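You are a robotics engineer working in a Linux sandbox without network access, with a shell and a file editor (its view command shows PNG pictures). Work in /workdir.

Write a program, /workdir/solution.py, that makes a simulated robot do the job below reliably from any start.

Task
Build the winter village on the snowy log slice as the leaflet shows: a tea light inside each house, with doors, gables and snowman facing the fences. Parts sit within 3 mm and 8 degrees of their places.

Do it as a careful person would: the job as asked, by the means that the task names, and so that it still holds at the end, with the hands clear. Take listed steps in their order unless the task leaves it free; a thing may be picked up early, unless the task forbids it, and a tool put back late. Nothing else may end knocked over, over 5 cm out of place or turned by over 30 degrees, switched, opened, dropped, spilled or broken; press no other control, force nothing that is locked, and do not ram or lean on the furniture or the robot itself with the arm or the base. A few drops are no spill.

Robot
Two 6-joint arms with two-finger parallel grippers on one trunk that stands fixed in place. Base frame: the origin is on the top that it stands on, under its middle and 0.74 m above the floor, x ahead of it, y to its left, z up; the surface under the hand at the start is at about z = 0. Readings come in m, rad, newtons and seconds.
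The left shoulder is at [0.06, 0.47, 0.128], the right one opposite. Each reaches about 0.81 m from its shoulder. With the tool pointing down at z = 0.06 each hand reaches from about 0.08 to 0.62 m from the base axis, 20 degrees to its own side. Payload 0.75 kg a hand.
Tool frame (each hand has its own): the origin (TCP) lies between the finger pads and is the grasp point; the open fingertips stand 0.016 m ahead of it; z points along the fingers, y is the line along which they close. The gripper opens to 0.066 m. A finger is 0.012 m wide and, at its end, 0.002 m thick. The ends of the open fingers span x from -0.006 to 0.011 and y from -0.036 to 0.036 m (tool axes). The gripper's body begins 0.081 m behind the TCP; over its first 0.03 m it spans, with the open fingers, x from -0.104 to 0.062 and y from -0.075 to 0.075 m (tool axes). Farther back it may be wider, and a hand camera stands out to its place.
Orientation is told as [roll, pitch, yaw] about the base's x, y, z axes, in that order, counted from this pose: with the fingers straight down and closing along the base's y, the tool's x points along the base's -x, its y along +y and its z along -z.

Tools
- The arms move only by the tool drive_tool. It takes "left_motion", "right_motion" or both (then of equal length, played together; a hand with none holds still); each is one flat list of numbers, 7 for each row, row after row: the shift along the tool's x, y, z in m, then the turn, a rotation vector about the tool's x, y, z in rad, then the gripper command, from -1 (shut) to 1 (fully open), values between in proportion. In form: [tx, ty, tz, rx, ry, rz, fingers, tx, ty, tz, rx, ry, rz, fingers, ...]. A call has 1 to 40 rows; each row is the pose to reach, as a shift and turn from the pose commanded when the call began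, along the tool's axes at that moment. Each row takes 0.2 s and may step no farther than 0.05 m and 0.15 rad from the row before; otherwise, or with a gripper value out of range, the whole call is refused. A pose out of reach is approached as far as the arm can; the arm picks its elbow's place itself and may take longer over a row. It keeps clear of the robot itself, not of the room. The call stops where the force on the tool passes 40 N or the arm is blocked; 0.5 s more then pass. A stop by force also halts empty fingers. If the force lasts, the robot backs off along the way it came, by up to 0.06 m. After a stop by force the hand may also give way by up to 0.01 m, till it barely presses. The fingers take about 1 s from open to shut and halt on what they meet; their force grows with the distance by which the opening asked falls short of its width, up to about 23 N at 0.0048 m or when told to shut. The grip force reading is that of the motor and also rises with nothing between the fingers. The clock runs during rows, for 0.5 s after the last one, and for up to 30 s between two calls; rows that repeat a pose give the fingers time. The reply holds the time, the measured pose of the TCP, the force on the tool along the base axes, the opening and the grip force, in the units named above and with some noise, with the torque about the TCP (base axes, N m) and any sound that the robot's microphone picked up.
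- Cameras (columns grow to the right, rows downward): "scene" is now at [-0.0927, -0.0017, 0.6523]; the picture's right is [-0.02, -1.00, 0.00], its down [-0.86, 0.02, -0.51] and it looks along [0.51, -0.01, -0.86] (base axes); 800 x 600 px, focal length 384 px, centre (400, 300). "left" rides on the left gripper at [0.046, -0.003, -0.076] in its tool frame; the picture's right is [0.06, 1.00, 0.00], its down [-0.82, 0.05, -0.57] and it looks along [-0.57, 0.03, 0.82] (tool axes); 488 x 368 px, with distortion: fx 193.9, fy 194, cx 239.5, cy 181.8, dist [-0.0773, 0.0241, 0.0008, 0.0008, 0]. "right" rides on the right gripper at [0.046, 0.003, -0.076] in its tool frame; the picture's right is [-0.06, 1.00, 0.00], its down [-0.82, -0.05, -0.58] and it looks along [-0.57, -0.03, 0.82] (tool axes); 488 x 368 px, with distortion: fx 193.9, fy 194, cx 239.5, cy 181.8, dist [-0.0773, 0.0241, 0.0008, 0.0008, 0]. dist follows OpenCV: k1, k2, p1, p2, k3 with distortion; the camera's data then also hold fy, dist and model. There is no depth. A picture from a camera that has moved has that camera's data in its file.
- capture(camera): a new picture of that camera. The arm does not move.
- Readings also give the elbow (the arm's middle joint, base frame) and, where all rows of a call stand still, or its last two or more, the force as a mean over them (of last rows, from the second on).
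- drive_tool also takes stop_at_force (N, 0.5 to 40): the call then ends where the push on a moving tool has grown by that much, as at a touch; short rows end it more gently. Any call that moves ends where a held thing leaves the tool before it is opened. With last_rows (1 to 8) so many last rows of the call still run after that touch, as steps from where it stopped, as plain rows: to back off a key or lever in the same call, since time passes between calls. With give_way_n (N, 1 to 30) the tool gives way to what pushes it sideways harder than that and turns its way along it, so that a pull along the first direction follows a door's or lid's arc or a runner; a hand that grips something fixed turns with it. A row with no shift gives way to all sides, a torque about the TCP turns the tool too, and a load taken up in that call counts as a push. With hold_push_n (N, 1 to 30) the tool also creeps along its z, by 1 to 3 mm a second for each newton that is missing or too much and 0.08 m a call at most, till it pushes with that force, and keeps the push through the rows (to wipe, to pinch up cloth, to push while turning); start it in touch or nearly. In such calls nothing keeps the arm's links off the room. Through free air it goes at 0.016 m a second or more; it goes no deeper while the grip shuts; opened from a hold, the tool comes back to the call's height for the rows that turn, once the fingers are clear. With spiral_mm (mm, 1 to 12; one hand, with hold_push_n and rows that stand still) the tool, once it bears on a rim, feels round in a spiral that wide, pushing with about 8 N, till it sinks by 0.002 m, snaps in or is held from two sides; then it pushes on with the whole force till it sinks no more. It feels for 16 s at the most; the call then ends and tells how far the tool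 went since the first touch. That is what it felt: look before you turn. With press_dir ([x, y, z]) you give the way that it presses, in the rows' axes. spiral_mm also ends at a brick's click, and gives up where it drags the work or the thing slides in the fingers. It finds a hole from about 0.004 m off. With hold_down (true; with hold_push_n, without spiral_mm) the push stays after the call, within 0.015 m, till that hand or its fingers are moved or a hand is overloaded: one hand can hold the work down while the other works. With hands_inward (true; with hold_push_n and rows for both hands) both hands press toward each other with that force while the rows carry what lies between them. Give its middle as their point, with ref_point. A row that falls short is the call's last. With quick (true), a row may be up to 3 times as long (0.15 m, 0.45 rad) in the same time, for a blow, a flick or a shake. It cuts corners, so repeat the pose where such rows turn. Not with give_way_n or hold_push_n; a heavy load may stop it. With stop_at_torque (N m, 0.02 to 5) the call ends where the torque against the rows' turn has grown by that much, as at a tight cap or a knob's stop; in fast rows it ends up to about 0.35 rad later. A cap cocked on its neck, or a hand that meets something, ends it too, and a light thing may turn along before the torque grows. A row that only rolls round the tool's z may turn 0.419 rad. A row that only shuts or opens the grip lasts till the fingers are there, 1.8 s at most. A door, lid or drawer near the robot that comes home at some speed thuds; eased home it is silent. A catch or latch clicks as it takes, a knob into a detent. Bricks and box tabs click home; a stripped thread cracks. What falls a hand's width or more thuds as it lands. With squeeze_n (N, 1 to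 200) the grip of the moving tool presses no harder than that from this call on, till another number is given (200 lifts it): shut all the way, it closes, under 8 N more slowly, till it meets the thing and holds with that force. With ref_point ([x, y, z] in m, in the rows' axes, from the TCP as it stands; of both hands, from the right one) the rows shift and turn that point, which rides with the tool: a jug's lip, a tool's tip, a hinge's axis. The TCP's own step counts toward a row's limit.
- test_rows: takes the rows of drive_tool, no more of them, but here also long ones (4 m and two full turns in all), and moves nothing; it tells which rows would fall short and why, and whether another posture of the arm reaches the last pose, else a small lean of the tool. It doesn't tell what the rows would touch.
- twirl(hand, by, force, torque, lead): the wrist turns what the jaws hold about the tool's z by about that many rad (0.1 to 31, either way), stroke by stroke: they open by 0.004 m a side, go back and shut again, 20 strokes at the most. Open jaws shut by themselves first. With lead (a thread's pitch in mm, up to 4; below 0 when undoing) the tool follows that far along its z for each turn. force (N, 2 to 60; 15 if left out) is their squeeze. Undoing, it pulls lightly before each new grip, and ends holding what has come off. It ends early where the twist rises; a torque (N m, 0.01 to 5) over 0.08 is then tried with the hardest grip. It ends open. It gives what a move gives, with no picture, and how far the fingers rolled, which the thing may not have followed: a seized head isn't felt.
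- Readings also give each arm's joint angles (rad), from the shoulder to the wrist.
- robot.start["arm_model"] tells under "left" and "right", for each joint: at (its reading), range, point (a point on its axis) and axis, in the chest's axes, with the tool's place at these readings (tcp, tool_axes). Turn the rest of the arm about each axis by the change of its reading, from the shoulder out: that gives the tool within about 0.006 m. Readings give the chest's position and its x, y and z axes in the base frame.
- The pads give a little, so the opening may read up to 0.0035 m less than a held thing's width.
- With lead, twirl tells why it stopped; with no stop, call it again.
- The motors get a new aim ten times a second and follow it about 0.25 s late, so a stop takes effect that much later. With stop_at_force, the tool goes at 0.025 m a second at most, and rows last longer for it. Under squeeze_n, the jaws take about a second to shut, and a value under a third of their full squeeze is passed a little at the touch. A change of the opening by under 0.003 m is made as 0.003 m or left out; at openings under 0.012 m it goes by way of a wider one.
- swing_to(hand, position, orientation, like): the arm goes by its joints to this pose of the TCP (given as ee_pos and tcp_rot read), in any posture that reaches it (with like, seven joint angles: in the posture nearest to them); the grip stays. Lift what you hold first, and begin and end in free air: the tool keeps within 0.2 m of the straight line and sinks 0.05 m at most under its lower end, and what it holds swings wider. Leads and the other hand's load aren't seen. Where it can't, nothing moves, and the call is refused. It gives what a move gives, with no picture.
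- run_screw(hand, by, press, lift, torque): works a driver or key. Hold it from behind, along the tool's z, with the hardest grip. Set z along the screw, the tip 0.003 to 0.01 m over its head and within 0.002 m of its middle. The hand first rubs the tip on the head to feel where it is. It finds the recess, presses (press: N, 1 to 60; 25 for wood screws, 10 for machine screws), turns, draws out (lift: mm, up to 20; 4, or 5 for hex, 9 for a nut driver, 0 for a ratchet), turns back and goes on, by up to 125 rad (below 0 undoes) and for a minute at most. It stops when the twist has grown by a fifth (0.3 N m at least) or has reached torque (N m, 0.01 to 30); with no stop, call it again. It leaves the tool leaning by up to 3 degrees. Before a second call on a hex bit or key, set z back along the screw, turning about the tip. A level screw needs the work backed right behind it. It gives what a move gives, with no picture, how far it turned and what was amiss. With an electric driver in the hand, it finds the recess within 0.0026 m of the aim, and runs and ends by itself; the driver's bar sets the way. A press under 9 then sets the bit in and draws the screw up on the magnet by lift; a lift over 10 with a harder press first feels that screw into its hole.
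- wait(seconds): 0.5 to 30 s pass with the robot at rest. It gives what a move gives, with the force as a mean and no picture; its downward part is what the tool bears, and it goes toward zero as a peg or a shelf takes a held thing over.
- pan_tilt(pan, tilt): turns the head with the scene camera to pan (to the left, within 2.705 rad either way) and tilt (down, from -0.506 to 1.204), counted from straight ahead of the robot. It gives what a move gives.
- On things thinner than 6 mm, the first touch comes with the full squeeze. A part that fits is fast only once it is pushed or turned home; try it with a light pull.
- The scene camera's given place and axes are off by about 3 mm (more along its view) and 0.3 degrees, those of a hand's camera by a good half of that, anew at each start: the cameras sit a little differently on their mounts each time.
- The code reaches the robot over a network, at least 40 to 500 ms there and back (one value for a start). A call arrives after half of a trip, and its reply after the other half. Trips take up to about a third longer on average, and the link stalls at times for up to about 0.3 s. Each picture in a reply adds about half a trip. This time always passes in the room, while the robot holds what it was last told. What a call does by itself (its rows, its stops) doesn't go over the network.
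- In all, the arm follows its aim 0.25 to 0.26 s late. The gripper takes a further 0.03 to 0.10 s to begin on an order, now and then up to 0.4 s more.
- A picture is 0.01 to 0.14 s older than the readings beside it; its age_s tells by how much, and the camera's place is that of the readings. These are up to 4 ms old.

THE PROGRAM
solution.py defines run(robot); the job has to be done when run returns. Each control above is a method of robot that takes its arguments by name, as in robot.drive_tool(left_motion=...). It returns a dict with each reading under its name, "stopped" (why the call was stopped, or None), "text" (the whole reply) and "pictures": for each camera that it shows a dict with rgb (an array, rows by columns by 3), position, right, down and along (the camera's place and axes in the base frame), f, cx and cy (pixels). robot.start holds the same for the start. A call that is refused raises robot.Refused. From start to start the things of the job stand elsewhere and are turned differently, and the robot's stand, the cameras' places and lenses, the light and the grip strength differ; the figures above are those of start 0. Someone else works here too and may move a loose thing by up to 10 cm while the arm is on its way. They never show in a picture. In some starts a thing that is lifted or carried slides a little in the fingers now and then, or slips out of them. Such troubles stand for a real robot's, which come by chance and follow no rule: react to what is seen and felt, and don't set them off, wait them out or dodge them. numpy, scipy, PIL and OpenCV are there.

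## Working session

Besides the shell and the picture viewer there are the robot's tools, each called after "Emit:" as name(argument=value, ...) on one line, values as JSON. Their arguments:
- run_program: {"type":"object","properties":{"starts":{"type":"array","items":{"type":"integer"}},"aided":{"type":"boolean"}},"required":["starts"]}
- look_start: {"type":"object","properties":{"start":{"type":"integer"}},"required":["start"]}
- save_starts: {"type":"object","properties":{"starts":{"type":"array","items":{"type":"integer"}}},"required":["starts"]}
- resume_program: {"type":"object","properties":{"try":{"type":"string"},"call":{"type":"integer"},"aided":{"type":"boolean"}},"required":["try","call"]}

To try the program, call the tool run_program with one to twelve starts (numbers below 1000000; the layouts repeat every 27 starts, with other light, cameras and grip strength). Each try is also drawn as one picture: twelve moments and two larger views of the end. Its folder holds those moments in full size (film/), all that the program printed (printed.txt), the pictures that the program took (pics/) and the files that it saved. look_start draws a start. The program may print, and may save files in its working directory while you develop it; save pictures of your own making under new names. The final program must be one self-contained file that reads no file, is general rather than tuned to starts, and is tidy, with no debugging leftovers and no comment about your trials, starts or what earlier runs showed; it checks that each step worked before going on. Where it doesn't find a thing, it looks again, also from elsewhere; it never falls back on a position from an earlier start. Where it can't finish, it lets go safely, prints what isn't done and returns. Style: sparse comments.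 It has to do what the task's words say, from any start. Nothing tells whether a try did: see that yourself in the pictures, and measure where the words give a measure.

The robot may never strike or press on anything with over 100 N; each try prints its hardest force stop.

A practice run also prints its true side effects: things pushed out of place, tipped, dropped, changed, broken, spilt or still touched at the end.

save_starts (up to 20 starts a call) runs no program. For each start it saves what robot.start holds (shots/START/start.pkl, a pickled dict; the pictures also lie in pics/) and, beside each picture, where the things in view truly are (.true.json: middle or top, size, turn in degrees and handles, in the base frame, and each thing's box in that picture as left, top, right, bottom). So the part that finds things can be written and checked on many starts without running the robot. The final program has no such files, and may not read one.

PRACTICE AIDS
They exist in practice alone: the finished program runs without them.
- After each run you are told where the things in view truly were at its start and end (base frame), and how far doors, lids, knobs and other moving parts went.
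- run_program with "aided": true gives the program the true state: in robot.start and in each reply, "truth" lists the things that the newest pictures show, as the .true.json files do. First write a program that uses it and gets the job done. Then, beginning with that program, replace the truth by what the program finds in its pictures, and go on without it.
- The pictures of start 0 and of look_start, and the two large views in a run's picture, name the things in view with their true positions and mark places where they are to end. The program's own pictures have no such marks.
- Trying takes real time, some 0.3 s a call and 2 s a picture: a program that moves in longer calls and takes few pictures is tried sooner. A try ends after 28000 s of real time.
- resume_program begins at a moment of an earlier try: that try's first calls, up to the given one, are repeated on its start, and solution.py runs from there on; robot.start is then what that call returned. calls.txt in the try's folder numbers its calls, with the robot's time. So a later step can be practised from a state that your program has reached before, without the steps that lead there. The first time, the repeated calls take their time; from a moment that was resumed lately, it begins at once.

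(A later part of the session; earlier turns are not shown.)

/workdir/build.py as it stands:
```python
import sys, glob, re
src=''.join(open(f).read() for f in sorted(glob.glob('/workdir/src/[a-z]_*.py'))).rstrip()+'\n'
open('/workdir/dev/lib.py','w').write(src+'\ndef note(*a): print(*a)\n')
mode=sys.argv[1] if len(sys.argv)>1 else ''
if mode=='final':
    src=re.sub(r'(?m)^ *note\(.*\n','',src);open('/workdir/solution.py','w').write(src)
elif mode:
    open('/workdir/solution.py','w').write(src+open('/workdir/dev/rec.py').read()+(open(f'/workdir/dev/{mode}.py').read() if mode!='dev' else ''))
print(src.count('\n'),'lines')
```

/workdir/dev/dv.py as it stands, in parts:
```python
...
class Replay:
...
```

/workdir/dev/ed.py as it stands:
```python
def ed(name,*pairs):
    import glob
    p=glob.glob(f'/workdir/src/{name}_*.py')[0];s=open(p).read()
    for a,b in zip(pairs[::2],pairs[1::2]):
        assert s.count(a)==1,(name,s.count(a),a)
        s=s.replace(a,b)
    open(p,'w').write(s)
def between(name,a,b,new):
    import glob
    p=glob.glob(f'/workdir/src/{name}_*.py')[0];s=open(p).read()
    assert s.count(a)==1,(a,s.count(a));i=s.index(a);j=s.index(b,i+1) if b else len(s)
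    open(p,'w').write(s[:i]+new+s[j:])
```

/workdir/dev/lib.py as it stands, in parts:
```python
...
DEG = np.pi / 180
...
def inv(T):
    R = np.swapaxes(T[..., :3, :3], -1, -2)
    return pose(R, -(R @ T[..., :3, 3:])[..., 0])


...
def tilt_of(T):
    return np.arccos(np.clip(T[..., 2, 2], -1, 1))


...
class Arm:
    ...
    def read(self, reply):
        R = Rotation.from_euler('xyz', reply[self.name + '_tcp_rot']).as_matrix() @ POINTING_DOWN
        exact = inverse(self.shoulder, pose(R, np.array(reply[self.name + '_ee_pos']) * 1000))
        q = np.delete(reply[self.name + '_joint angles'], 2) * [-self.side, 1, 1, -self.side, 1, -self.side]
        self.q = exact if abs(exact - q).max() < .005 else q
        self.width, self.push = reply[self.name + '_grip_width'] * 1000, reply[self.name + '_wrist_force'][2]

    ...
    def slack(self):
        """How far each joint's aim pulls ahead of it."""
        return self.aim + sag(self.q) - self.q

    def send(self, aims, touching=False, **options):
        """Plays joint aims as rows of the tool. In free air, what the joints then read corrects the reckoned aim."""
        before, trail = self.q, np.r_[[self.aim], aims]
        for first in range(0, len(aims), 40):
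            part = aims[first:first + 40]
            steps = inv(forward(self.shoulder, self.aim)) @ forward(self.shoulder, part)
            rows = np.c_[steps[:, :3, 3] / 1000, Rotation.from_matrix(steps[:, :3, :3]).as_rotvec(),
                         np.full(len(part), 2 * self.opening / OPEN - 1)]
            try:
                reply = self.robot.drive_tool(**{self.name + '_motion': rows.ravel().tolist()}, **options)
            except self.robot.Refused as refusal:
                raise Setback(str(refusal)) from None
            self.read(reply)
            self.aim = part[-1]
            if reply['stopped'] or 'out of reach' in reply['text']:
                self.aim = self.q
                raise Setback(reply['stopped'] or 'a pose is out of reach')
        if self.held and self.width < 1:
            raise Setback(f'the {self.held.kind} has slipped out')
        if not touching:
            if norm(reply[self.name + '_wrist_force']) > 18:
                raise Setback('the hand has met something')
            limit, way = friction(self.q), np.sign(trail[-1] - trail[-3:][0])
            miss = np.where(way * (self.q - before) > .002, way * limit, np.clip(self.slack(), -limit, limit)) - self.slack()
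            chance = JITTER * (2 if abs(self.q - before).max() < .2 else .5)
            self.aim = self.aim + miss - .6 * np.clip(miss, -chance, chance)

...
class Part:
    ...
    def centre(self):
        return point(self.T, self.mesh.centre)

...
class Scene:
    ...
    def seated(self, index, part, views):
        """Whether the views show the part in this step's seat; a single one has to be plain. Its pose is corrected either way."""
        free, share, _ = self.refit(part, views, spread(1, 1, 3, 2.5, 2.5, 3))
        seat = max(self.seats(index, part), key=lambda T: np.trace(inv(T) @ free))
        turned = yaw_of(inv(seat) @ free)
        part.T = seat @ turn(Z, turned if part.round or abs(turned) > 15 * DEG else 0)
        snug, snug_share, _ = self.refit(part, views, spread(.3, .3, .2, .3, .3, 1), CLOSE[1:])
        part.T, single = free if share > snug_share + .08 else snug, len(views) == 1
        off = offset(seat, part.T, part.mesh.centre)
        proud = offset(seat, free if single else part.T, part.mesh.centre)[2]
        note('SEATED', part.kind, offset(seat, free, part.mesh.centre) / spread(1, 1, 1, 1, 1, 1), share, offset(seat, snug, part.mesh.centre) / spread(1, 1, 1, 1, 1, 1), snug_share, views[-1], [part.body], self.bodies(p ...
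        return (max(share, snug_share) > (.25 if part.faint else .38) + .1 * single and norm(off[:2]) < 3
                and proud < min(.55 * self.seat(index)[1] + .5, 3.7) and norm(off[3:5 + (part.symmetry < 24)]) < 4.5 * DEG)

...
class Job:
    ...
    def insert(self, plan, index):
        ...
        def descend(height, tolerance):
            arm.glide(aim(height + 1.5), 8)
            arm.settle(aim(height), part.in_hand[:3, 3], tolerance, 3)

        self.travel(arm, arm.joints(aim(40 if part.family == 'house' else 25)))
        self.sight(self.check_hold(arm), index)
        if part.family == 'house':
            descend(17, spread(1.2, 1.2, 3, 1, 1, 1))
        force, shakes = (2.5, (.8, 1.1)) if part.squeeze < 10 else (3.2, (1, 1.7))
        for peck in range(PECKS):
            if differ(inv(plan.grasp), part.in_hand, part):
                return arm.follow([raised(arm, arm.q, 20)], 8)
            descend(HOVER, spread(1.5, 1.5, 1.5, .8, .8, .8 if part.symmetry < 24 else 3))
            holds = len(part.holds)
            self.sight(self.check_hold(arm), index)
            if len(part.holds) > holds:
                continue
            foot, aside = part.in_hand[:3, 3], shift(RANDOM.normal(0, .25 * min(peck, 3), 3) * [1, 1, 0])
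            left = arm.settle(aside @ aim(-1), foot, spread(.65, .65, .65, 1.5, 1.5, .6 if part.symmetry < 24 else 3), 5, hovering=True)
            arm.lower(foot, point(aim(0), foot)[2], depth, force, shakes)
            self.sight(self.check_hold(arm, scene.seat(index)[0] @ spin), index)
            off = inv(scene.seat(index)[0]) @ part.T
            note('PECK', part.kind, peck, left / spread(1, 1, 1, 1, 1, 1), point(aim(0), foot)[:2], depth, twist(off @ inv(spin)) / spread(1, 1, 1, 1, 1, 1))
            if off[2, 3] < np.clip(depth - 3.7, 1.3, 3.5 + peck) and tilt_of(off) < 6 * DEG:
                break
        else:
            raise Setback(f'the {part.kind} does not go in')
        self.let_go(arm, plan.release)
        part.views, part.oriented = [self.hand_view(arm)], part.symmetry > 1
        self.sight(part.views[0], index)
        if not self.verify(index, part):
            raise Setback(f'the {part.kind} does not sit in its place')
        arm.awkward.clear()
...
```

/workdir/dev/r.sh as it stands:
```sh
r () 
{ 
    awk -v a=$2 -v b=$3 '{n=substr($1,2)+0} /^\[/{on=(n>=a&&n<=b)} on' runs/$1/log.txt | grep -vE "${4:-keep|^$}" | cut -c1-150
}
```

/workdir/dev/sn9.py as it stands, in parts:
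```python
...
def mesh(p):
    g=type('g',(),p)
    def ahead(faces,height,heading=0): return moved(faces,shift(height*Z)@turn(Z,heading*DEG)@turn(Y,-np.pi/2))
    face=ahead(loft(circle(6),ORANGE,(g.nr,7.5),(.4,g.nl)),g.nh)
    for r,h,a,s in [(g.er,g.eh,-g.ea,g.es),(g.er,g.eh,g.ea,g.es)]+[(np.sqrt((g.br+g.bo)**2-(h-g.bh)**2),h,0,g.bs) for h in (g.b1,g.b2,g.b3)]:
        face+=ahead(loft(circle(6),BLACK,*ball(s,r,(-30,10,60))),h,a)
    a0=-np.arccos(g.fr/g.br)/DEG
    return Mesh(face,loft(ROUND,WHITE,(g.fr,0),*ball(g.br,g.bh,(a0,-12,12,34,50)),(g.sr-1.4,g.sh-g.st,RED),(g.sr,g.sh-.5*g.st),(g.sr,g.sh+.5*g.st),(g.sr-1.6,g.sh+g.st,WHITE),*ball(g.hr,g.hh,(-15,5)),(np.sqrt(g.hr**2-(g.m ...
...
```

```bash
cd /workdir && cat > /tmp/e.py <<'EOF'
from ed import *
ed('h', """            if off[2, 3] < np.clip(depth - 3.7, 1.3, 3.5 + peck) and tilt_of(off) < 6 * DEG:
""","""            if off[2, 3] < np.clip(depth - 3.7, 1.3, 3.5 + peck) and tilt_of(off) < (6 if tall else 3.3 + .4 * peck) * DEG:
""",
"""        force, shakes = (2.5, (.8, 1.1)) if part.squeeze < 10 else (3.2, (1, 1.7))
""","""        force, shakes = (2.5, (.8, 1.1)) if part.squeeze < 10 else (3.2, (1, 1.7))
        tall = part.mesh.centre[2] > 25
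""")
ed('g', """        part.T, single = free if share > snug_share + .08 else snug, len(views) == 1
""","""        askew, single = tilt_of(inv(seat) @ free) > 4.5 * DEG and not part.round, len(views) == 1
        part.T = free if share > snug_share + (.03 if askew else .08) else snug
""")
ed('d', """            miss = np.where(way * (self.q - before) > .002, way * limit, np.clip(self.slack(), -limit, limit)) - self.slack()
""","""            went = way * (self.q - before) > np.maximum(.002, .1 * abs(way * limit - self.slack()))
            miss = np.where(went, way * limit, np.clip(self.slack(), -limit, limit)) - self.slack()
""")
EOF
dev/py /tmp/e.py; python build.py; cat > /tmp/q.py <<'EOF'
from ch import *
R=Replay('029_start174');a=Arm(R,'right')
for i in (343,344,346,347,348,349):
    a.read(R.L[i][2]);print(i,(a.q*1000).round(1),R.L[i][2]['right_joint angles'])
EOF
dev/py /tmp/q.py; source dev/r.sh; r 027_start162 325 350 "settle|keep|clutter|village|^$"
```

```text
2009 lines
343 [ 933.8  749.9  841.   104.9 1376.9 -673.8] [0.934, 0.75, 0.0, 0.838, 0.105, 1.381, -0.674]
344 [ 933.7  746.5  840.9  103.9 1378.2 -673.4] [0.934, 0.749, 0.0, 0.838, 0.105, 1.381, -0.674]
346 [ 933.4  747.1  838.9  100.5 1384.2 -688.7] [0.934, 0.749, 0.0, 0.836, 0.099, 1.388, -0.688]
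347 [ 933.6  749.2  834.8   99.3 1387.7 -689.1] [0.934, 0.749, 0.0, 0.836, 0.098, 1.388, -0.689]
348 [ 933.9  748.2  830.1   98.1 1388.6 -688.9] [0.934, 0.749, 0.0, 0.829, 0.098, 1.389, -0.689]
349 [ 934.2  748.1  829.7   95.5 1387.1 -687.2] [0.934, 0.749, 0.0, 0.829, 0.096, 1.389, -0.689]
[325] lower 3 20.50 11.99 4.00 True [397.9 -46.3]
[327] hold tower [-0.4 -0.1 -2.1 0.4 3.1 -0.7] 0.68 [-0.2 -0.1 -2.3 0.4 3.8 -0.6] 0.69 new
[327] PECK tower 0 [-0.4 0.7 0.1 -1.6 -0.5 0.0] [396.8 -45.0] 10 [0.5 -1.3 -0.1 4.7 0.8 0.2]
[331] SEATED tower [-1.1 -0.9 -1.4 7.6 -0.7 0.9] 0.35 [-1.1 0.5 -0.6 -0.8 -0.4 0.3] 0.67
[331] PLAN 10 spire 6.10 True right 51.00 43.00 <283.7 -192.9 31.3 yaw 6.3 tilt 7.5> <395.4 -40.6 133.3 yaw 89.2 tilt 7.3>
[334] look spire [0.6 0.7 0.4 -0.0 0.0 -0.4] 0.69 0.69 110.80
[336] look spire [-0.3 0.1 1.0 -0.0 0.0 0.4] 0.73 0.73 143.43
[339] grip spire [-0.0 1.3 -1.3 -0.2 -0.3 0.1] 28.50 29.00
[341] hold spire [0.1 0.2 -0.4 -0.4 0.3 -0.1] 0.59 [0.2 0.2 -0.8 -0.3 -0.3 -0.1] 0.58 new
[341] PLAN 10 spire 2.00 True right 29.50 43.50 <284.0 -194.8 53.6 yaw 6.2 tilt 6.8> <395.5 -40.4 131.7 yaw 89.1 tilt 7.3>
[343] hold spire [-0.2 0.1 0.0 -0.2 0.5 0.4] 0.55 [-0.1 0.1 -0.2 -0.2 0.5 0.3] 0.54 new
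[347] hold spire [0.0 0.3 -0.1 -0.7 0.7 -0.7] 0.48 [2.5 -0.8 5.8 0.3 20.5 2.7] 0.44 same
[349] lower 2 4.29 1.81 0.70 False [396.2 -42.2]
[350] lower 2 8.09 5.71 0.30 False [396.2 -42.3]
```

```bash
cd /workdir && for f in dev/x*.py; do echo "== $f"; head -c 900 $f | tail -n +2 | head -14 | cut -c1-200; done | head -90; sed -n 550,556p runs/027_start177/calls.txt | cut -c1-120;  sed -n 188,193p runs/029_start174/calls.txt | cut -c1-120
```

```text
== dev/x1.py
    j=Job(robot);j.survey();j.scene_view()
    rng=np.random.default_rng(int(_time.time()));L=[]
    for arm in j.arms:
        for p,pitch in (((330,0,130),0),((160,300,130),0),((400,330,160),0),((340,-90,140),20)):
            q=arm.joints(shift(np.array(p)*[1,arm.side,1])@turn(Z,-arm.side*np.pi/2*(pitch>0))@turn(Y,-pitch*DEG)@pose(POINTING_DOWN))
            if rng.random()<.5: continue
            j.travel(arm,q,j.ground);a0=arm.aim.copy()
            for k in range(8):
                b=(arm.q.copy(),arm.aim.copy())
                arm.send((arm.aim+np.sign(a0-arm.aim+rng.normal(size=6)*.02)*rng.random(6)*[.02,.05,.04,.03,.03,.03])[None]);L.append((arm.side,*b,arm.q.copy(),arm.aim.copy()))
        j.park(arm,j.ground)
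    _pickle.dump(L,open('fr.pkl','wb'))
== dev/x2.py
    j=Job(robot);L=[]
    def send(d,rest=0,n=1):
        kw={}
        for a in j.arms:
            part=np.r_[np.linspace(a.aim,a.aim+d,n+1)[1:],np.tile(a.aim+d,(rest,1))]
            st=inv(forward(a.shoulder,a.aim))@forward(a.shoulder,part);a.aim=part[-1]
            kw[a.name+'_motion']=np.c_[st[:,:3,3]/1000,Rotation.from_matrix(st[:,:3,:3]).as_rotvec(),np.ones(len(part))].ravel().tolist()
        r=robot.drive_tool(**kw)
        for a in j.arms: a.read(r)
        L.append([[a.aim.copy(),a.q.copy()] for a in j.arms])
    for a in j.arms: j.travel(a,a.joints(shift([330,130*a.side,150])@pose(POINTING_DOWN)),j.ground)
    u=np.array([1,3,2,1,1,1])*.001
    for sg,n in ((1,14),(-1,28),(1,28)):
        for _ in range(n): send(sg*u)
== dev/x3.py
PATIENCE=3
_LIMIT=5400
== dev/x4.py
def _main(robot):
    import pickle
    out=[]
    arm=Arm(robot,'left');other=Arm(robot,'right')
    other.follow([other.joints(shift([300,-430,220])@pose(POINTING_DOWN))])
    kinds={'A':[-20,0],'B':[20,0],'C':[-13,0],'D':[14,-10,7,-4,0],'E':[-35,0],'F':[-20,-20,0],'G':[-20,-10,0],'H':[20,20,0],'I':[-16,-16,16,16,0]}
    for lean in (0,30):
        q0=arm.joints(shift([340,60,130])@turn(Z,-60*DEG)@turn(Y,-lean*DEG)@pose(POINTING_DOWN))
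        arm.follow([q0]);a0=arm.aim.copy();m=np.array([.5,0,1,1,1,1])
        for rep in range(8):
            for k,seq in kinds.items():
                a=a0+RANDOM.uniform(-.004,.004,6)*m
                arm.send(a+np.array(seq)[:,None]*m/1000,touching=True);q1=arm.q
                out.append((lean,k,a,q1))
== dev/x5.py
def _main(robot):
    import pickle
    out=[];arm=Arm(robot,'left');arm.opening=50
    arm.follow([arm.joints(shift([230,330,200])@turn(Z,-40*DEG)@pose(POINTING_DOWN))]);t=_time.time()
    for n in range(3000):
        r,az,z=RANDOM.uniform(115,200),RANDOM.uniform(-85,10)*DEG,RANDOM.uniform(18,45)
        T=shift([60+r*np.cos(az),470+r*np.sin(az),z])@turn(Z,RANDOM.uniform(-3.14,3.14))@turn(Y,RANDOM.uniform(-45,45)*DEG)@pose(POINTING_DOWN)
        q=arm.joints(T)
        if not np.isfinite(q).all(): continue
        C=forward(arm.shoulder,arm.aim)
        rows=[np.r_[twist(inv(C)@P)*[.001,.001,.001,1,1,1],2*50/66-1] for P in (T,)]
        try: rep=robot.test_rows(left_motion=np.ravel(rows).tolist())
        except robot.Refused as e: rep={'text':'REF '+str(e)}
        out.append((T,q,rep['text']))
== dev/x6.py
_LIMIT=1500
OVERHANGS=((OVERHANGS[0][0],(10,290,154)),OVERHANGS[1])
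def _main(robot):
    j=Job(robot)
    for arm in j.arms: j.park(arm)
    j.head_view()
    high=j.scene.relief().flooded()
    for arm in j.arms:
        arm.tint=np.ones(3)/3**.5
        j.tour(arm,high,0);j.park(arm,high)
== dev/x7.py
PATIENCE=3
_LIMIT=1500
ORDER=[16,17]
== dev/x8.py
PATIENCE=4
_LIMIT=7000
_travel,_DROPS=Job.travel,[]
_rg=np.random.default_rng(int(_time.time()*1e3)%2**31+__import__('os').getpid())
_DROPS+=[int(_rg.choice([6,7,8])),int(_rg.choice([16,17]))]+list(_rg.choice([0,1,2,3,4,5,9,9,10,10,11,12,13,14,14,15],2,replace=False))
def _drop(self,arm,q,relief=None):
    if arm.held and arm.held.step in _DROPS and _sys._getframe(1).f_code.co_name=='insert':
        _DROPS.remove(arm.held.step);way=[arm.q]+route(arm,q,self.scene.relief())
        fine=np.concatenate([np.linspace(a,b,20) for a,b in zip(way,way[1:])]);s=np.r_[0,np.cumsum(norm(np.diff(arm.tool(fine)[:,:3,3],axis=0)))]
        n=np.searchsorted(s,s[-1]*_rg.uniform(.2,.75));arm.follow(way[1:1+n//20]+[fine[n]]);note('DROP',arm.held.kind,arm.tool());arm.grip(OPEN);arm.grip(0)
        raise Setback('still held')
    _travel(self,arm,q,relief)
Job.travel=_drop
550 797.1 s capture
551 801.2 s drive_tool
552 801.3 s capture
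553 805.5 s drive_tool
554 805.6 s capture
555 810.8 s drive_tool
556 811.0 s capture
188 390.9 s capture
189 397.3 s drive_tool
190 397.8 s capture
191 401.2 s drive_tool
192 405.0 s drive_tool
193 406.8 s drive_tool
```

```bash
cd /workdir && wc -l src/*.py && cat build.py && ls runs | tail -30
```

```text
   102 src/a_geom.py
   262 src/b_models.py
   439 src/c_vision.py
   224 src/d_arm.py
   140 src/e_space.py
   189 src/f_grasp.py
   241 src/g_scene.py
   412 src/h_job.py
  2009 total
import sys, glob, re
src=''.join(open(f).read() for f in sorted(glob.glob('/workdir/src/[a-z]_*.py'))).rstrip()+'\n'
open('/workdir/dev/lib.py','w').write(src+'\ndef note(*a): print(*a)\n')
mode=sys.argv[1] if len(sys.argv)>1 else ''
if mode=='final':
    src=re.sub(r'(?m)^ *note\(.*\n','',src);open('/workdir/solution.py','w').write(src)
elif mode:
    open('/workdir/solution.py','w').write(src+open('/workdir/dev/rec.py').read()+(open(f'/workdir/dev/{mode}.py').read() if mode!='dev' else ''))
print(src.count('\n'),'lines')
026_start111
026_start112
026_start113
026_start115
026_start117
026_start118
026_start143
026_start146
027_start162
027_start165
027_start170
027_start177
027_start179
027_start185
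028_start163
028_start164
028_start166
028_start167
028_start168
028_start169
028_start171
028_start172
029_start173
029_start174
029_start175
029_start176
029_start178
029_start180
029_start181
029_start182
```

```bash
cd /workdir && cat src/h_job.py | head -520
```

```text
# ---------------------------------------------------------------- the job

# Target (x, y on the hand's own side), distance, heading and pitch of the looks around.
TOUR = np.array([(330, 0, 270, -30, 10), (330, 20, 250, -110, 20), (320, 30, 240, 55, 0), (380, 340, 280, 90, 18),
                 (380, 320, 300, 0, 25), (370, 300, 290, -85, 28), (330, 320, 280, -175, 15), (170, 230, 260, -130, 10)])
HOVER, PECKS, PATIENCE, MOST_MOVES = 4, 9, 10, 250


class Job:
    def __init__(self, robot):
        self.robot, self.scene = robot, Scene()
        self.arms = [Arm(robot, 'left'), Arm(robot, 'right')]
        self.busy, self.head, self.surprises = None, None, []
        self.troubles, self.detours = Counter(), Counter()

    # Getting about

    def travel(self, arm, q, relief=None):
        relief = relief or self.scene.relief()
        if self.busy not in (None, arm):
            self.park(self.busy, relief)
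        self.busy = arm
        arm.follow(route(arm, q, relief))
        if arm.held:
            arm.held.T = arm.tool() @ arm.held.in_hand

    def park(self, arm, relief=None):
        self.travel(arm, arm.pointing_down(300, 430, 220), relief)
        self.busy = None

    # Looking

    def hand_view(self, arm):
        picture = self.robot.capture(camera=arm.name)['pictures'][arm.name]
        view = View(picture, arm.camera(), [apply(arm.tool(), both(FINGER.quads, arm.width))])
        if arm.tint is not None:
            view.classify(arm.tint)
        return view

    def far_view(self, arm):
        """A picture past what the hand holds."""
        view = self.hand_view(arm)
        if arm.held:
            view.block(apply(arm.held.T, arm.held.mesh.solid))
        return view

    def head_view(self):
        picture = self.robot.capture(camera='scene')['pictures']['scene']
        view = View(picture, camera_pose(picture) if self.head is None else self.head)
        view.classify(tint_of([view]))
        if self.head is None:
            self.scene.find_board(view)
            self.head = view.T
        self.scene.find_leaflet(view)
        return view

    def tour(self, arm, relief, vary):
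        """Pictures from all around one side. The first tour also calibrates the arm."""
        shots = []
        for x, y, distance, heading, pitch in TOUR + vary * RANDOM.standard_normal(TOUR.shape) * [50, 50, 15, 25, 6]:
            q = arm.joints(arm.looking([x, y * arm.side, 30], distance + np.arange(0, 121, 20), heading * DEG * arm.side, pitch * DEG))
            q = q[relief.passable(arm, q)]
            if len(q):
                self.travel(arm, q[0], relief)
                shots.append((arm.q, self.far_view(arm)))
        if arm.tint is None:
            self.calibrate(arm, shots)
        return [view for _, view in shots]

    def calibrate(self, arm, shots):
        """Finds the camera's cast and the arm's errors, roughly at first and then once more from there."""
        sightings = {}
        for rough in (4, 0):
            arm.tint = tint_of([view for _, view in shots])
            for q, view in shots:
                view.T, doubt = arm.camera(q), rough / (1 + len(sightings)) + .5
                view.classify(arm.tint)
                seen = align_camera(view, self.scene.fixtures(), spread(*[3 * doubt] * 3, *[doubt] * 3))
                sightings[view] = q, view.T, seen
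                if rough or view is shots[-1][1]:
                    arm.calibrate(sightings.values())

    def survey(self, vary):
        """Finds the parts anew from all around. If some don't show, looks closer at what is not accounted for."""
        scene = self.scene
        for arm in sorted(self.arms, key=lambda arm: arm is not self.busy):
            self.park(arm)
            arm.opening = 0 if arm.held else OPEN
        for part in scene.parts:
            part.views = part.views[:part.in_hand is not None]
        views = [self.head_view()]
        scene.find_village(views)
        views, self.surprises, high = views + self.surprises, [], scene.relief().flooded()
        for arm in self.arms:
            views += self.tour(arm, high, vary)
            self.park(arm, high)
        scene.update(views)
        if scene.missing() and scene.heaps():
            for spot, side in itertools.product(scene.heaps(), (Z, unit(Z + Y), unit(Z - Y))):
                with suppress(Setback):
                    views.append(self.far_view(self.face(spot, side, high, views)))
            scene.update(views)

    def look_at(self, part, arm):
        """Corrects a part's pose by a new picture, which has to show it about where it was."""
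        scene, view, lean = self.scene, self.hand_view(arm), .05 if part.upright else 2
        sigma = spread(2, 2, .4, lean, lean, 3)
        fits = [scene.refit(part, [view], sigma)]
        if fits[0][1] < .66:
            starts = likely_poses(*part.body, view, shift(part.centre), spread(8, 8, 0, 4 * int(lean), 4 * int(lean), 15))
            fits += [scene.refit(part, [view], sigma, start=start) for start in starts]
        T, share, due = max(fits, key=lambda fit: fit[1] * min(1, fit[2] / fits[0][2]) + .1 * (fit is fits[0]))
        note('look', part.kind, offset(part.T, T, part.mesh.centre) / spread(1, 1, 1, 1, 1, 1), fits[0][1], share, due, view, [(part.mesh, T)], self.scene.bodies(part))
        if share < (.22 if part.faint else .33) and due > 8:
            scene.forget(part)
            self.surprises = [view]
            raise Setback(f'the {part.kind} is no longer where it was')
        part.T = T
        return view

    def face(self, spot, side, relief, views, *without):
        """Brings a hand's camera near a spot, to a new place as far to the given side as can be. Returns that arm."""
        distance, heading, pitch = np.mgrid[130:300:40, 0:360:20, -10:46:18].reshape(3, -1)
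        faces, options = np.concatenate([apply(shift(-spot) @ T, m.solid) for m, T in self.scene.bodies(*without)]), []
        for arm in self.arms:
            q = arm.joints(arm.looking(spot, distance, heading * DEG, pitch * DEG))
            q = q[relief.passable(arm, q)]
            if len(q):
                eyes = arm.camera(q)[:, :3, 3]
                score = unit(eyes - spot) @ side - norm(eyes - spot) / 500 - (cast(faces, eyes - spot)[0] < 1)
                score += .2 * (arm is self.busy) - .4 * sum(norm(eyes - view.T[:3, 3]) < 60 for view in views)
                options.append((score.max(), arm, q[score.argmax()]))
        if not options:
            raise Setback('no place to look from')
        _, arm, q = max(options, key=lambda option: option[0])
        self.travel(arm, q, relief)
        return arm

    def inspect(self, part, spot, side):
        """A close picture of a spot on a part."""
        scene = self.scene
        view = self.look_at(part, self.face(point(part.T, spot), part.T[:3, :3] @ side, scene.relief(), part.views, part))
        for body in scene.bodies(part)[:-3]:
            view.explain(*body)
        part.views.append(view)
        return view

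    def orient(self, part):
        """Finds which way a house's door or the snowman's nose points, looking closely from more sides till it is plain."""
        if part.family == 'house':
            turns = shift(part.mesh.centre) @ pose(Rotation.create_group('O').as_matrix()) @ shift(-part.mesh.centre)
            spot, side, measure, margin = [-24, 0, 18], unit(.5 * Z - X), likeness, 250
        else:
            turns = turn(Z, np.arange(120) * 3 * DEG)
            spot, side, measure, margin = [-12, 0, 42], unit(1.5 * Z - X), face_marks, 2.2
        close = []
        for looks in range(6):
            scores = measure(part.mesh, part.T @ turns, close or part.views)
            best = turns[scores.argmax()]
            rivals = np.trace(inv(best) @ turns, axis1=1, axis2=2) < 3.7
            part.T, scores = part.T @ best, scores - scores.max()
            frontal = [view for view in close if unit(point(inv(part.T), view.T[:3, 3]))[0] < -.25]
            note('orient', part.kind, scores[rivals].max(), part.T, len(frontal))
            if frontal and scores[rivals].max() < -margin or looks == 5:
                break
            other = inv(best) @ turns[rivals][scores[rivals].argmax()] if frontal and looks in (2, 4) else np.eye(4)
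            before, view = part.T, self.inspect(part, point(other, spot), other[:3, :3] @ side)
            close = [view] if differ(before, part.T, part) else close + [view]
        part.views, part.oriented = frontal or close, True
        if part.family == 'snowman':
            part.T = self.scene.refit(part, part.views[-1:], SIGHTING, ())[0]

    def check_hold(self, arm, *expected):
        view, part, tool = self.hand_view(arm), arm.held, arm.tool()
        share = self.scene.fit_hold(part, view, tool, expected)
        if part.oriented and (share < .22 or abs(arm.width - part.width) > 5):
            note('width', arm.width, part.width)
            part.oriented = False
            raise Setback(f'the {part.kind} is not in the fingers as it was')
        if part.family == 'snowman':
            part.T = self.scene.refit(part, [view], SIGHTING, ())[0]
        part.in_hand = rigid(inv(tool) @ part.T)
        return view

    def sight(self, view, index):
        """Fits the village, and the part that this step builds on, to a picture."""
        scene, under = self.scene, STEPS[index][2]
        share = scene.fit_village([view], SIGHTING)
        note('village', twist(scene.village) / spread(1, 1, 1, 1, 1, 1), share)
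        if share < .35:
            raise Setback('the log slice is no longer where it was')
        if under is not None:
            base = scene.built[under]
            base.T, share, due = scene.refit(base, [view], spread(.4, .4, .2, .2, .2, .6), CLOSE[1:])
            if share < .33 and due > 30:
                raise Setback(f'the {base.kind} is no longer in its place')

    def verify(self, index, part):
        """Counts a step as built if its part is seen to sit right; in doubt, from two more sides."""
        scene, sides = self.scene, [unit(Z - X + Y), unit(Z - X - Y)]
        if not part.oriented:
            self.orient(part)
        while True:
            for view in part.views:
                scene.register(view)
            if scene.seated(index, part, part.views):
                scene.built[index] = part
                return True
            if not sides:
                return False
            self.inspect(part, part.mesh.centre, sides.pop() @ part.T[:3, :3])

    # Handling

    def pick(self, plan):
        """Takes a part, unless a close look calls for a new plan."""
        arm, part, planned = plan.arm, plan.part, plan.part.T
        arm.opening = max(plan.opening, 14)
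        above = apply(part.T, part.mesh.corners)[:, 2].max() + 25 - (part.T @ plan.grasp)[2, 3]
        high, low = (arm.joints(backed(part.T @ plan.grasp, height)) for height in (max(above, APPROACH), APPROACH))
        self.travel(arm, high if self.scene.relief().passable(arm, high[None])[0] and abs(high - low).max() < .4 else low)
        view = self.look_at(part, arm)
        if not differ(planned, part.T, part):
            arm.glide(backed(part.T @ plan.grasp, 20), 9)
            arm.settle(backed(part.T @ plan.grasp, 20), PAD, spread(1.5, 1.5, 5, 2, 2, 2), 2)
            view = self.look_at(part, arm)
        goal = part.T @ plan.grasp
        if differ(planned, part.T, part) or self.scene.ground.clearance(apply(backed(goal, APPROACH), HAND_POINTS), 5) < 3:
            part.views, part.oriented = [view], part.symmetry > 1
            return
        arm.glide(backed(goal, 2), 8)
        if norm(arm.settle(shift(.5 * Z) @ goal, PAD, spread(1, 1, 1.2, 1.5, 1.5, 1.5), 4)[:3]) > 4:
            raise Setback(f'the fingers do not get around the {part.kind}')
        arm.grip(0, squeeze_n=part.squeeze)
        missed = twist(inv(arm.tool() @ shift(PAD)) @ goal @ shift(PAD))
        note('grip', part.kind, missed / spread(1, 1, 1, 1, 1, 1), arm.width, plan.width)
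        if not -6 < arm.width - plan.width < 3 or arm.width < 1:
            raise Setback(f'the fingers did not close on the {part.kind}')
        part.in_hand = shift(PAD) @ from_twist(missed * [1, 0, 1, 0, 1, 0]) @ shift(-PAD) @ inv(plan.grasp)
        arm.held, part.width, part.holds, part.views = part, arm.width, [part.in_hand], []
        arm.glide(backed(arm.tool(), 25), 8)
        self.check_hold(arm)

    def let_go(self, arm, opening):
        part = arm.held
        part.T = arm.tool() @ part.in_hand
        arm.grip(max(opening, 14))
        arm.held = part.in_hand = None
        arm.glide(backed(arm.tool(), 15), 5)
        arm.follow([raised(arm, arm.q, 30)], 12)

    def set_down(self, plan):
        arm, part, ground = plan.arm, plan.part, self.scene.ground
        self.travel(arm, arm.joints(shift(25 * Z) @ plan.target @ inv(part.in_hand)))
        self.check_hold(arm)
        foot, goal = part.in_hand[:3, 3], shift(6 * Z) @ plan.target @ inv(part.in_hand)
        arm.glide(goal, 8)
        arm.settle(goal, foot, spread(3, 3, 2, 1, 1, 3), 2)
        arm.lower(foot, plan.target[2, 3], 10, 2.5)
        self.let_go(arm, plan.release)
        if .5 < plan.target[2, 2] < .99:
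            part.T = ground.resting(part.mesh, part.T @ facing(part.T[2, :3]))
        part.T = ground.resting(part.mesh, fitted(*part.body, [self.hand_view(arm)], self.scene.bodies(part), ground)[0])
        part.views, part.oriented = [self.look_at(part, arm)], part.symmetry > 1

    def insert(self, plan, index):
        scene, arm, part = self.scene, plan.arm, plan.part
        spin, depth = inv(scene.seat(index)[0]) @ plan.target, scene.seat(index)[1]

        def aim(height):
            return scene.seat(index)[0] @ spin @ shift((depth + height) * Z) @ inv(part.in_hand)

        def descend(height, tolerance):
            arm.glide(aim(height + 1.5), 8)
            arm.settle(aim(height), part.in_hand[:3, 3], tolerance, 3)

        self.travel(arm, arm.joints(aim(40 if part.family == 'house' else 25)))
        self.sight(self.check_hold(arm), index)
        if part.family == 'house':
            descend(17, spread(1.2, 1.2, 3, 1, 1, 1))
        force, shakes = (2.5, (.8, 1.1)) if part.squeeze < 10 else (3.2, (1, 1.7))
        tall = part.mesh.centre[2] > 25
        for peck in range(PECKS):
            if differ(inv(plan.grasp), part.in_hand, part):
                return arm.follow([raised(arm, arm.q, 20)], 8)
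            descend(HOVER, spread(1.5, 1.5, 1.5, .8, .8, .8 if part.symmetry < 24 else 3))
            holds = len(part.holds)
            self.sight(self.check_hold(arm), index)
            if len(part.holds) > holds:
                continue
            foot, aside = part.in_hand[:3, 3], shift(RANDOM.normal(0, .25 * min(peck, 3), 3) * [1, 1, 0])
            left = arm.settle(aside @ aim(-1), foot, spread(.65, .65, .65, 1.5, 1.5, .6 if part.symmetry < 24 else 3), 5, hovering=True)
            arm.lower(foot, point(aim(0), foot)[2], depth, force, shakes)
            self.sight(self.check_hold(arm, scene.seat(index)[0] @ spin), index)
            off = inv(scene.seat(index)[0]) @ part.T
            note('PECK', part.kind, peck, left / spread(1, 1, 1, 1, 1, 1), point(aim(0), foot)[:2], depth, twist(off @ inv(spin)) / spread(1, 1, 1, 1, 1, 1))
            if off[2, 3] < np.clip(depth - 3.7, 1.3, 3.5 + peck) and tilt_of(off) < (6 if tall else 3.3 + .4 * peck) * DEG:
                break
        else:
            raise Setback(f'the {part.kind} does not go in')
        self.let_go(arm, plan.release)
        part.views, part.oriented = [self.hand_view(arm)], part.symmetry > 1
        self.sight(part.views[0], index)
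        if not self.verify(index, part):
            raise Setback(f'the {part.kind} does not sit in its place')
        arm.awkward.clear()

    # Deciding

    def plan(self, part):
        """The way to the part's seat or, where that is awkward, to a place from which it can be taken better."""
        scene, relief, direct = self.scene, self.scene.relief(part), None
        if part.oriented and part.step is not None and scene.ready(part.step):
            direct = Plan(self.arms, part, scene.seats(part.step, part), np.zeros(part.symmetry), relief, 40, final=True)
            if direct.cost <= 9:
                return direct
        places, later = resting_poses(self.arms, part, relief, scene.clutter)
        detour = Plan(self.arms, part, places, later + 2.5 * self.detours[part.step], relief, direct.cost if direct and direct.arm else 70)
        return direct if direct and not detour.arm else detour

    def advance(self, index):
        """Takes the part for a step or what lies in its way, or goes on with the one in hand."""
        scene, kind = self.scene, STEPS[index][0]
        parts = [arm.held for arm in self.arms if arm.held]
        if not parts:
            parts = [p for p in scene.loose() if p.kind == kind]
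            if not parts:
                raise Setback(f'the {kind} is not to be seen')
            for part in parts:
                if not part.oriented and (part.family == 'house' or part.T[2, 2] > .7):
                    self.orient(part)
                if part.oriented and norm(part.T[:3, 3] - scene.seat(index)[0][:3, 3]) < 8 and self.verify(index, part):
                    return
            parts = scene.in_the_way(index) or parts
            for part in parts:
                part.step = index if part.kind == kind else None
        plan = min(map(self.plan, parts), key=lambda plan: plan.cost if plan.arm else np.inf)
        if not plan.arm:
            if plan.part.in_hand is None:
                scene.forget(plan.part)
            raise Setback(f'no way to move the {plan.part.kind}')
        note('PLAN', index, kind, plan.cost, plan.final, plan.arm.name, plan.opening, plan.release, plan.part.T @ plan.grasp @ pose(POINTING_DOWN), plan.target @ plan.grasp @ pose(POINTING_DOWN))
        if not plan.arm.held:
            self.pick(plan)
        elif plan.final:
            self.insert(plan, plan.part.step)
        else:
            self.detours[plan.part.step] += 1
            plan.part.rested.append(plan.target)
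            self.set_down(plan)

    def withdraw(self, arm):
        """Gets the hand clear after a setback."""
        arm.awkward.append(arm.q)
        with suppress(Setback):
            if not arm.held and arm.opening < 14:
                arm.grip(max(arm.width + 12, 14))
            up = raised(arm, arm.q, 50)
            arm.follow([up if self.scene.ground.passable(arm, up[None], 0)[0] and arm.tool()[2, 3] < 160 else arm.q], 10, rest=4)
        if arm.held and arm.width < 1:
            self.scene.forget(arm.held)
            arm.held = None

    def give_up(self):
        for arm in self.arms:
            with suppress(Setback):
                if arm.held:
                    arm.held.oriented, arm.held.step = False, None
                    plan = self.plan(arm.held)
                    if plan.arm:
                        self.set_down(plan)
            with suppress(Setback):
                if arm.held:
                    corners = apply(arm.tool() @ arm.held.in_hand, arm.held.mesh.corners)
                    arm.glide(shift((1 - (corners[:, 2] - self.scene.relief().height(corners)).min()) * Z) @ arm.tool())
            with suppress(Setback):
                if arm.held:
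                    self.let_go(arm, arm.width + 12)
                self.park(arm)

    def unbuilt(self):
        return [i for i in range(len(STEPS)) if i not in self.scene.built]

    def work(self):
        stale = True
        for _ in range(MOST_MOVES):
            index = (self.unbuilt() + [len(STEPS)])[0]
            try:
                if stale or not self.unbuilt():
                    self.survey(self.troubles[index] > 1)
                    stale = False
                    if not self.unbuilt():
                        return
                else:
                    self.advance(index)
            except (Setback, ValueError, LookupError, cv2.error) as setback:
                print('Setback:', setback)
                note('' if isinstance(setback, Setback) else 'Error ' + __import__('traceback').format_exc())
                stale = True
                self.troubles[index] += 1
                if self.busy:
                    self.withdraw(self.busy)
                if self.troubles[index] > PATIENCE:
                    break
        self.give_up()


def run(robot):
    job = Job(robot)
    job.work()
    for index in job.unbuilt():
        print(f'Not done: the {STEPS[index][0]} ({STEPS[index][1]}).')
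```

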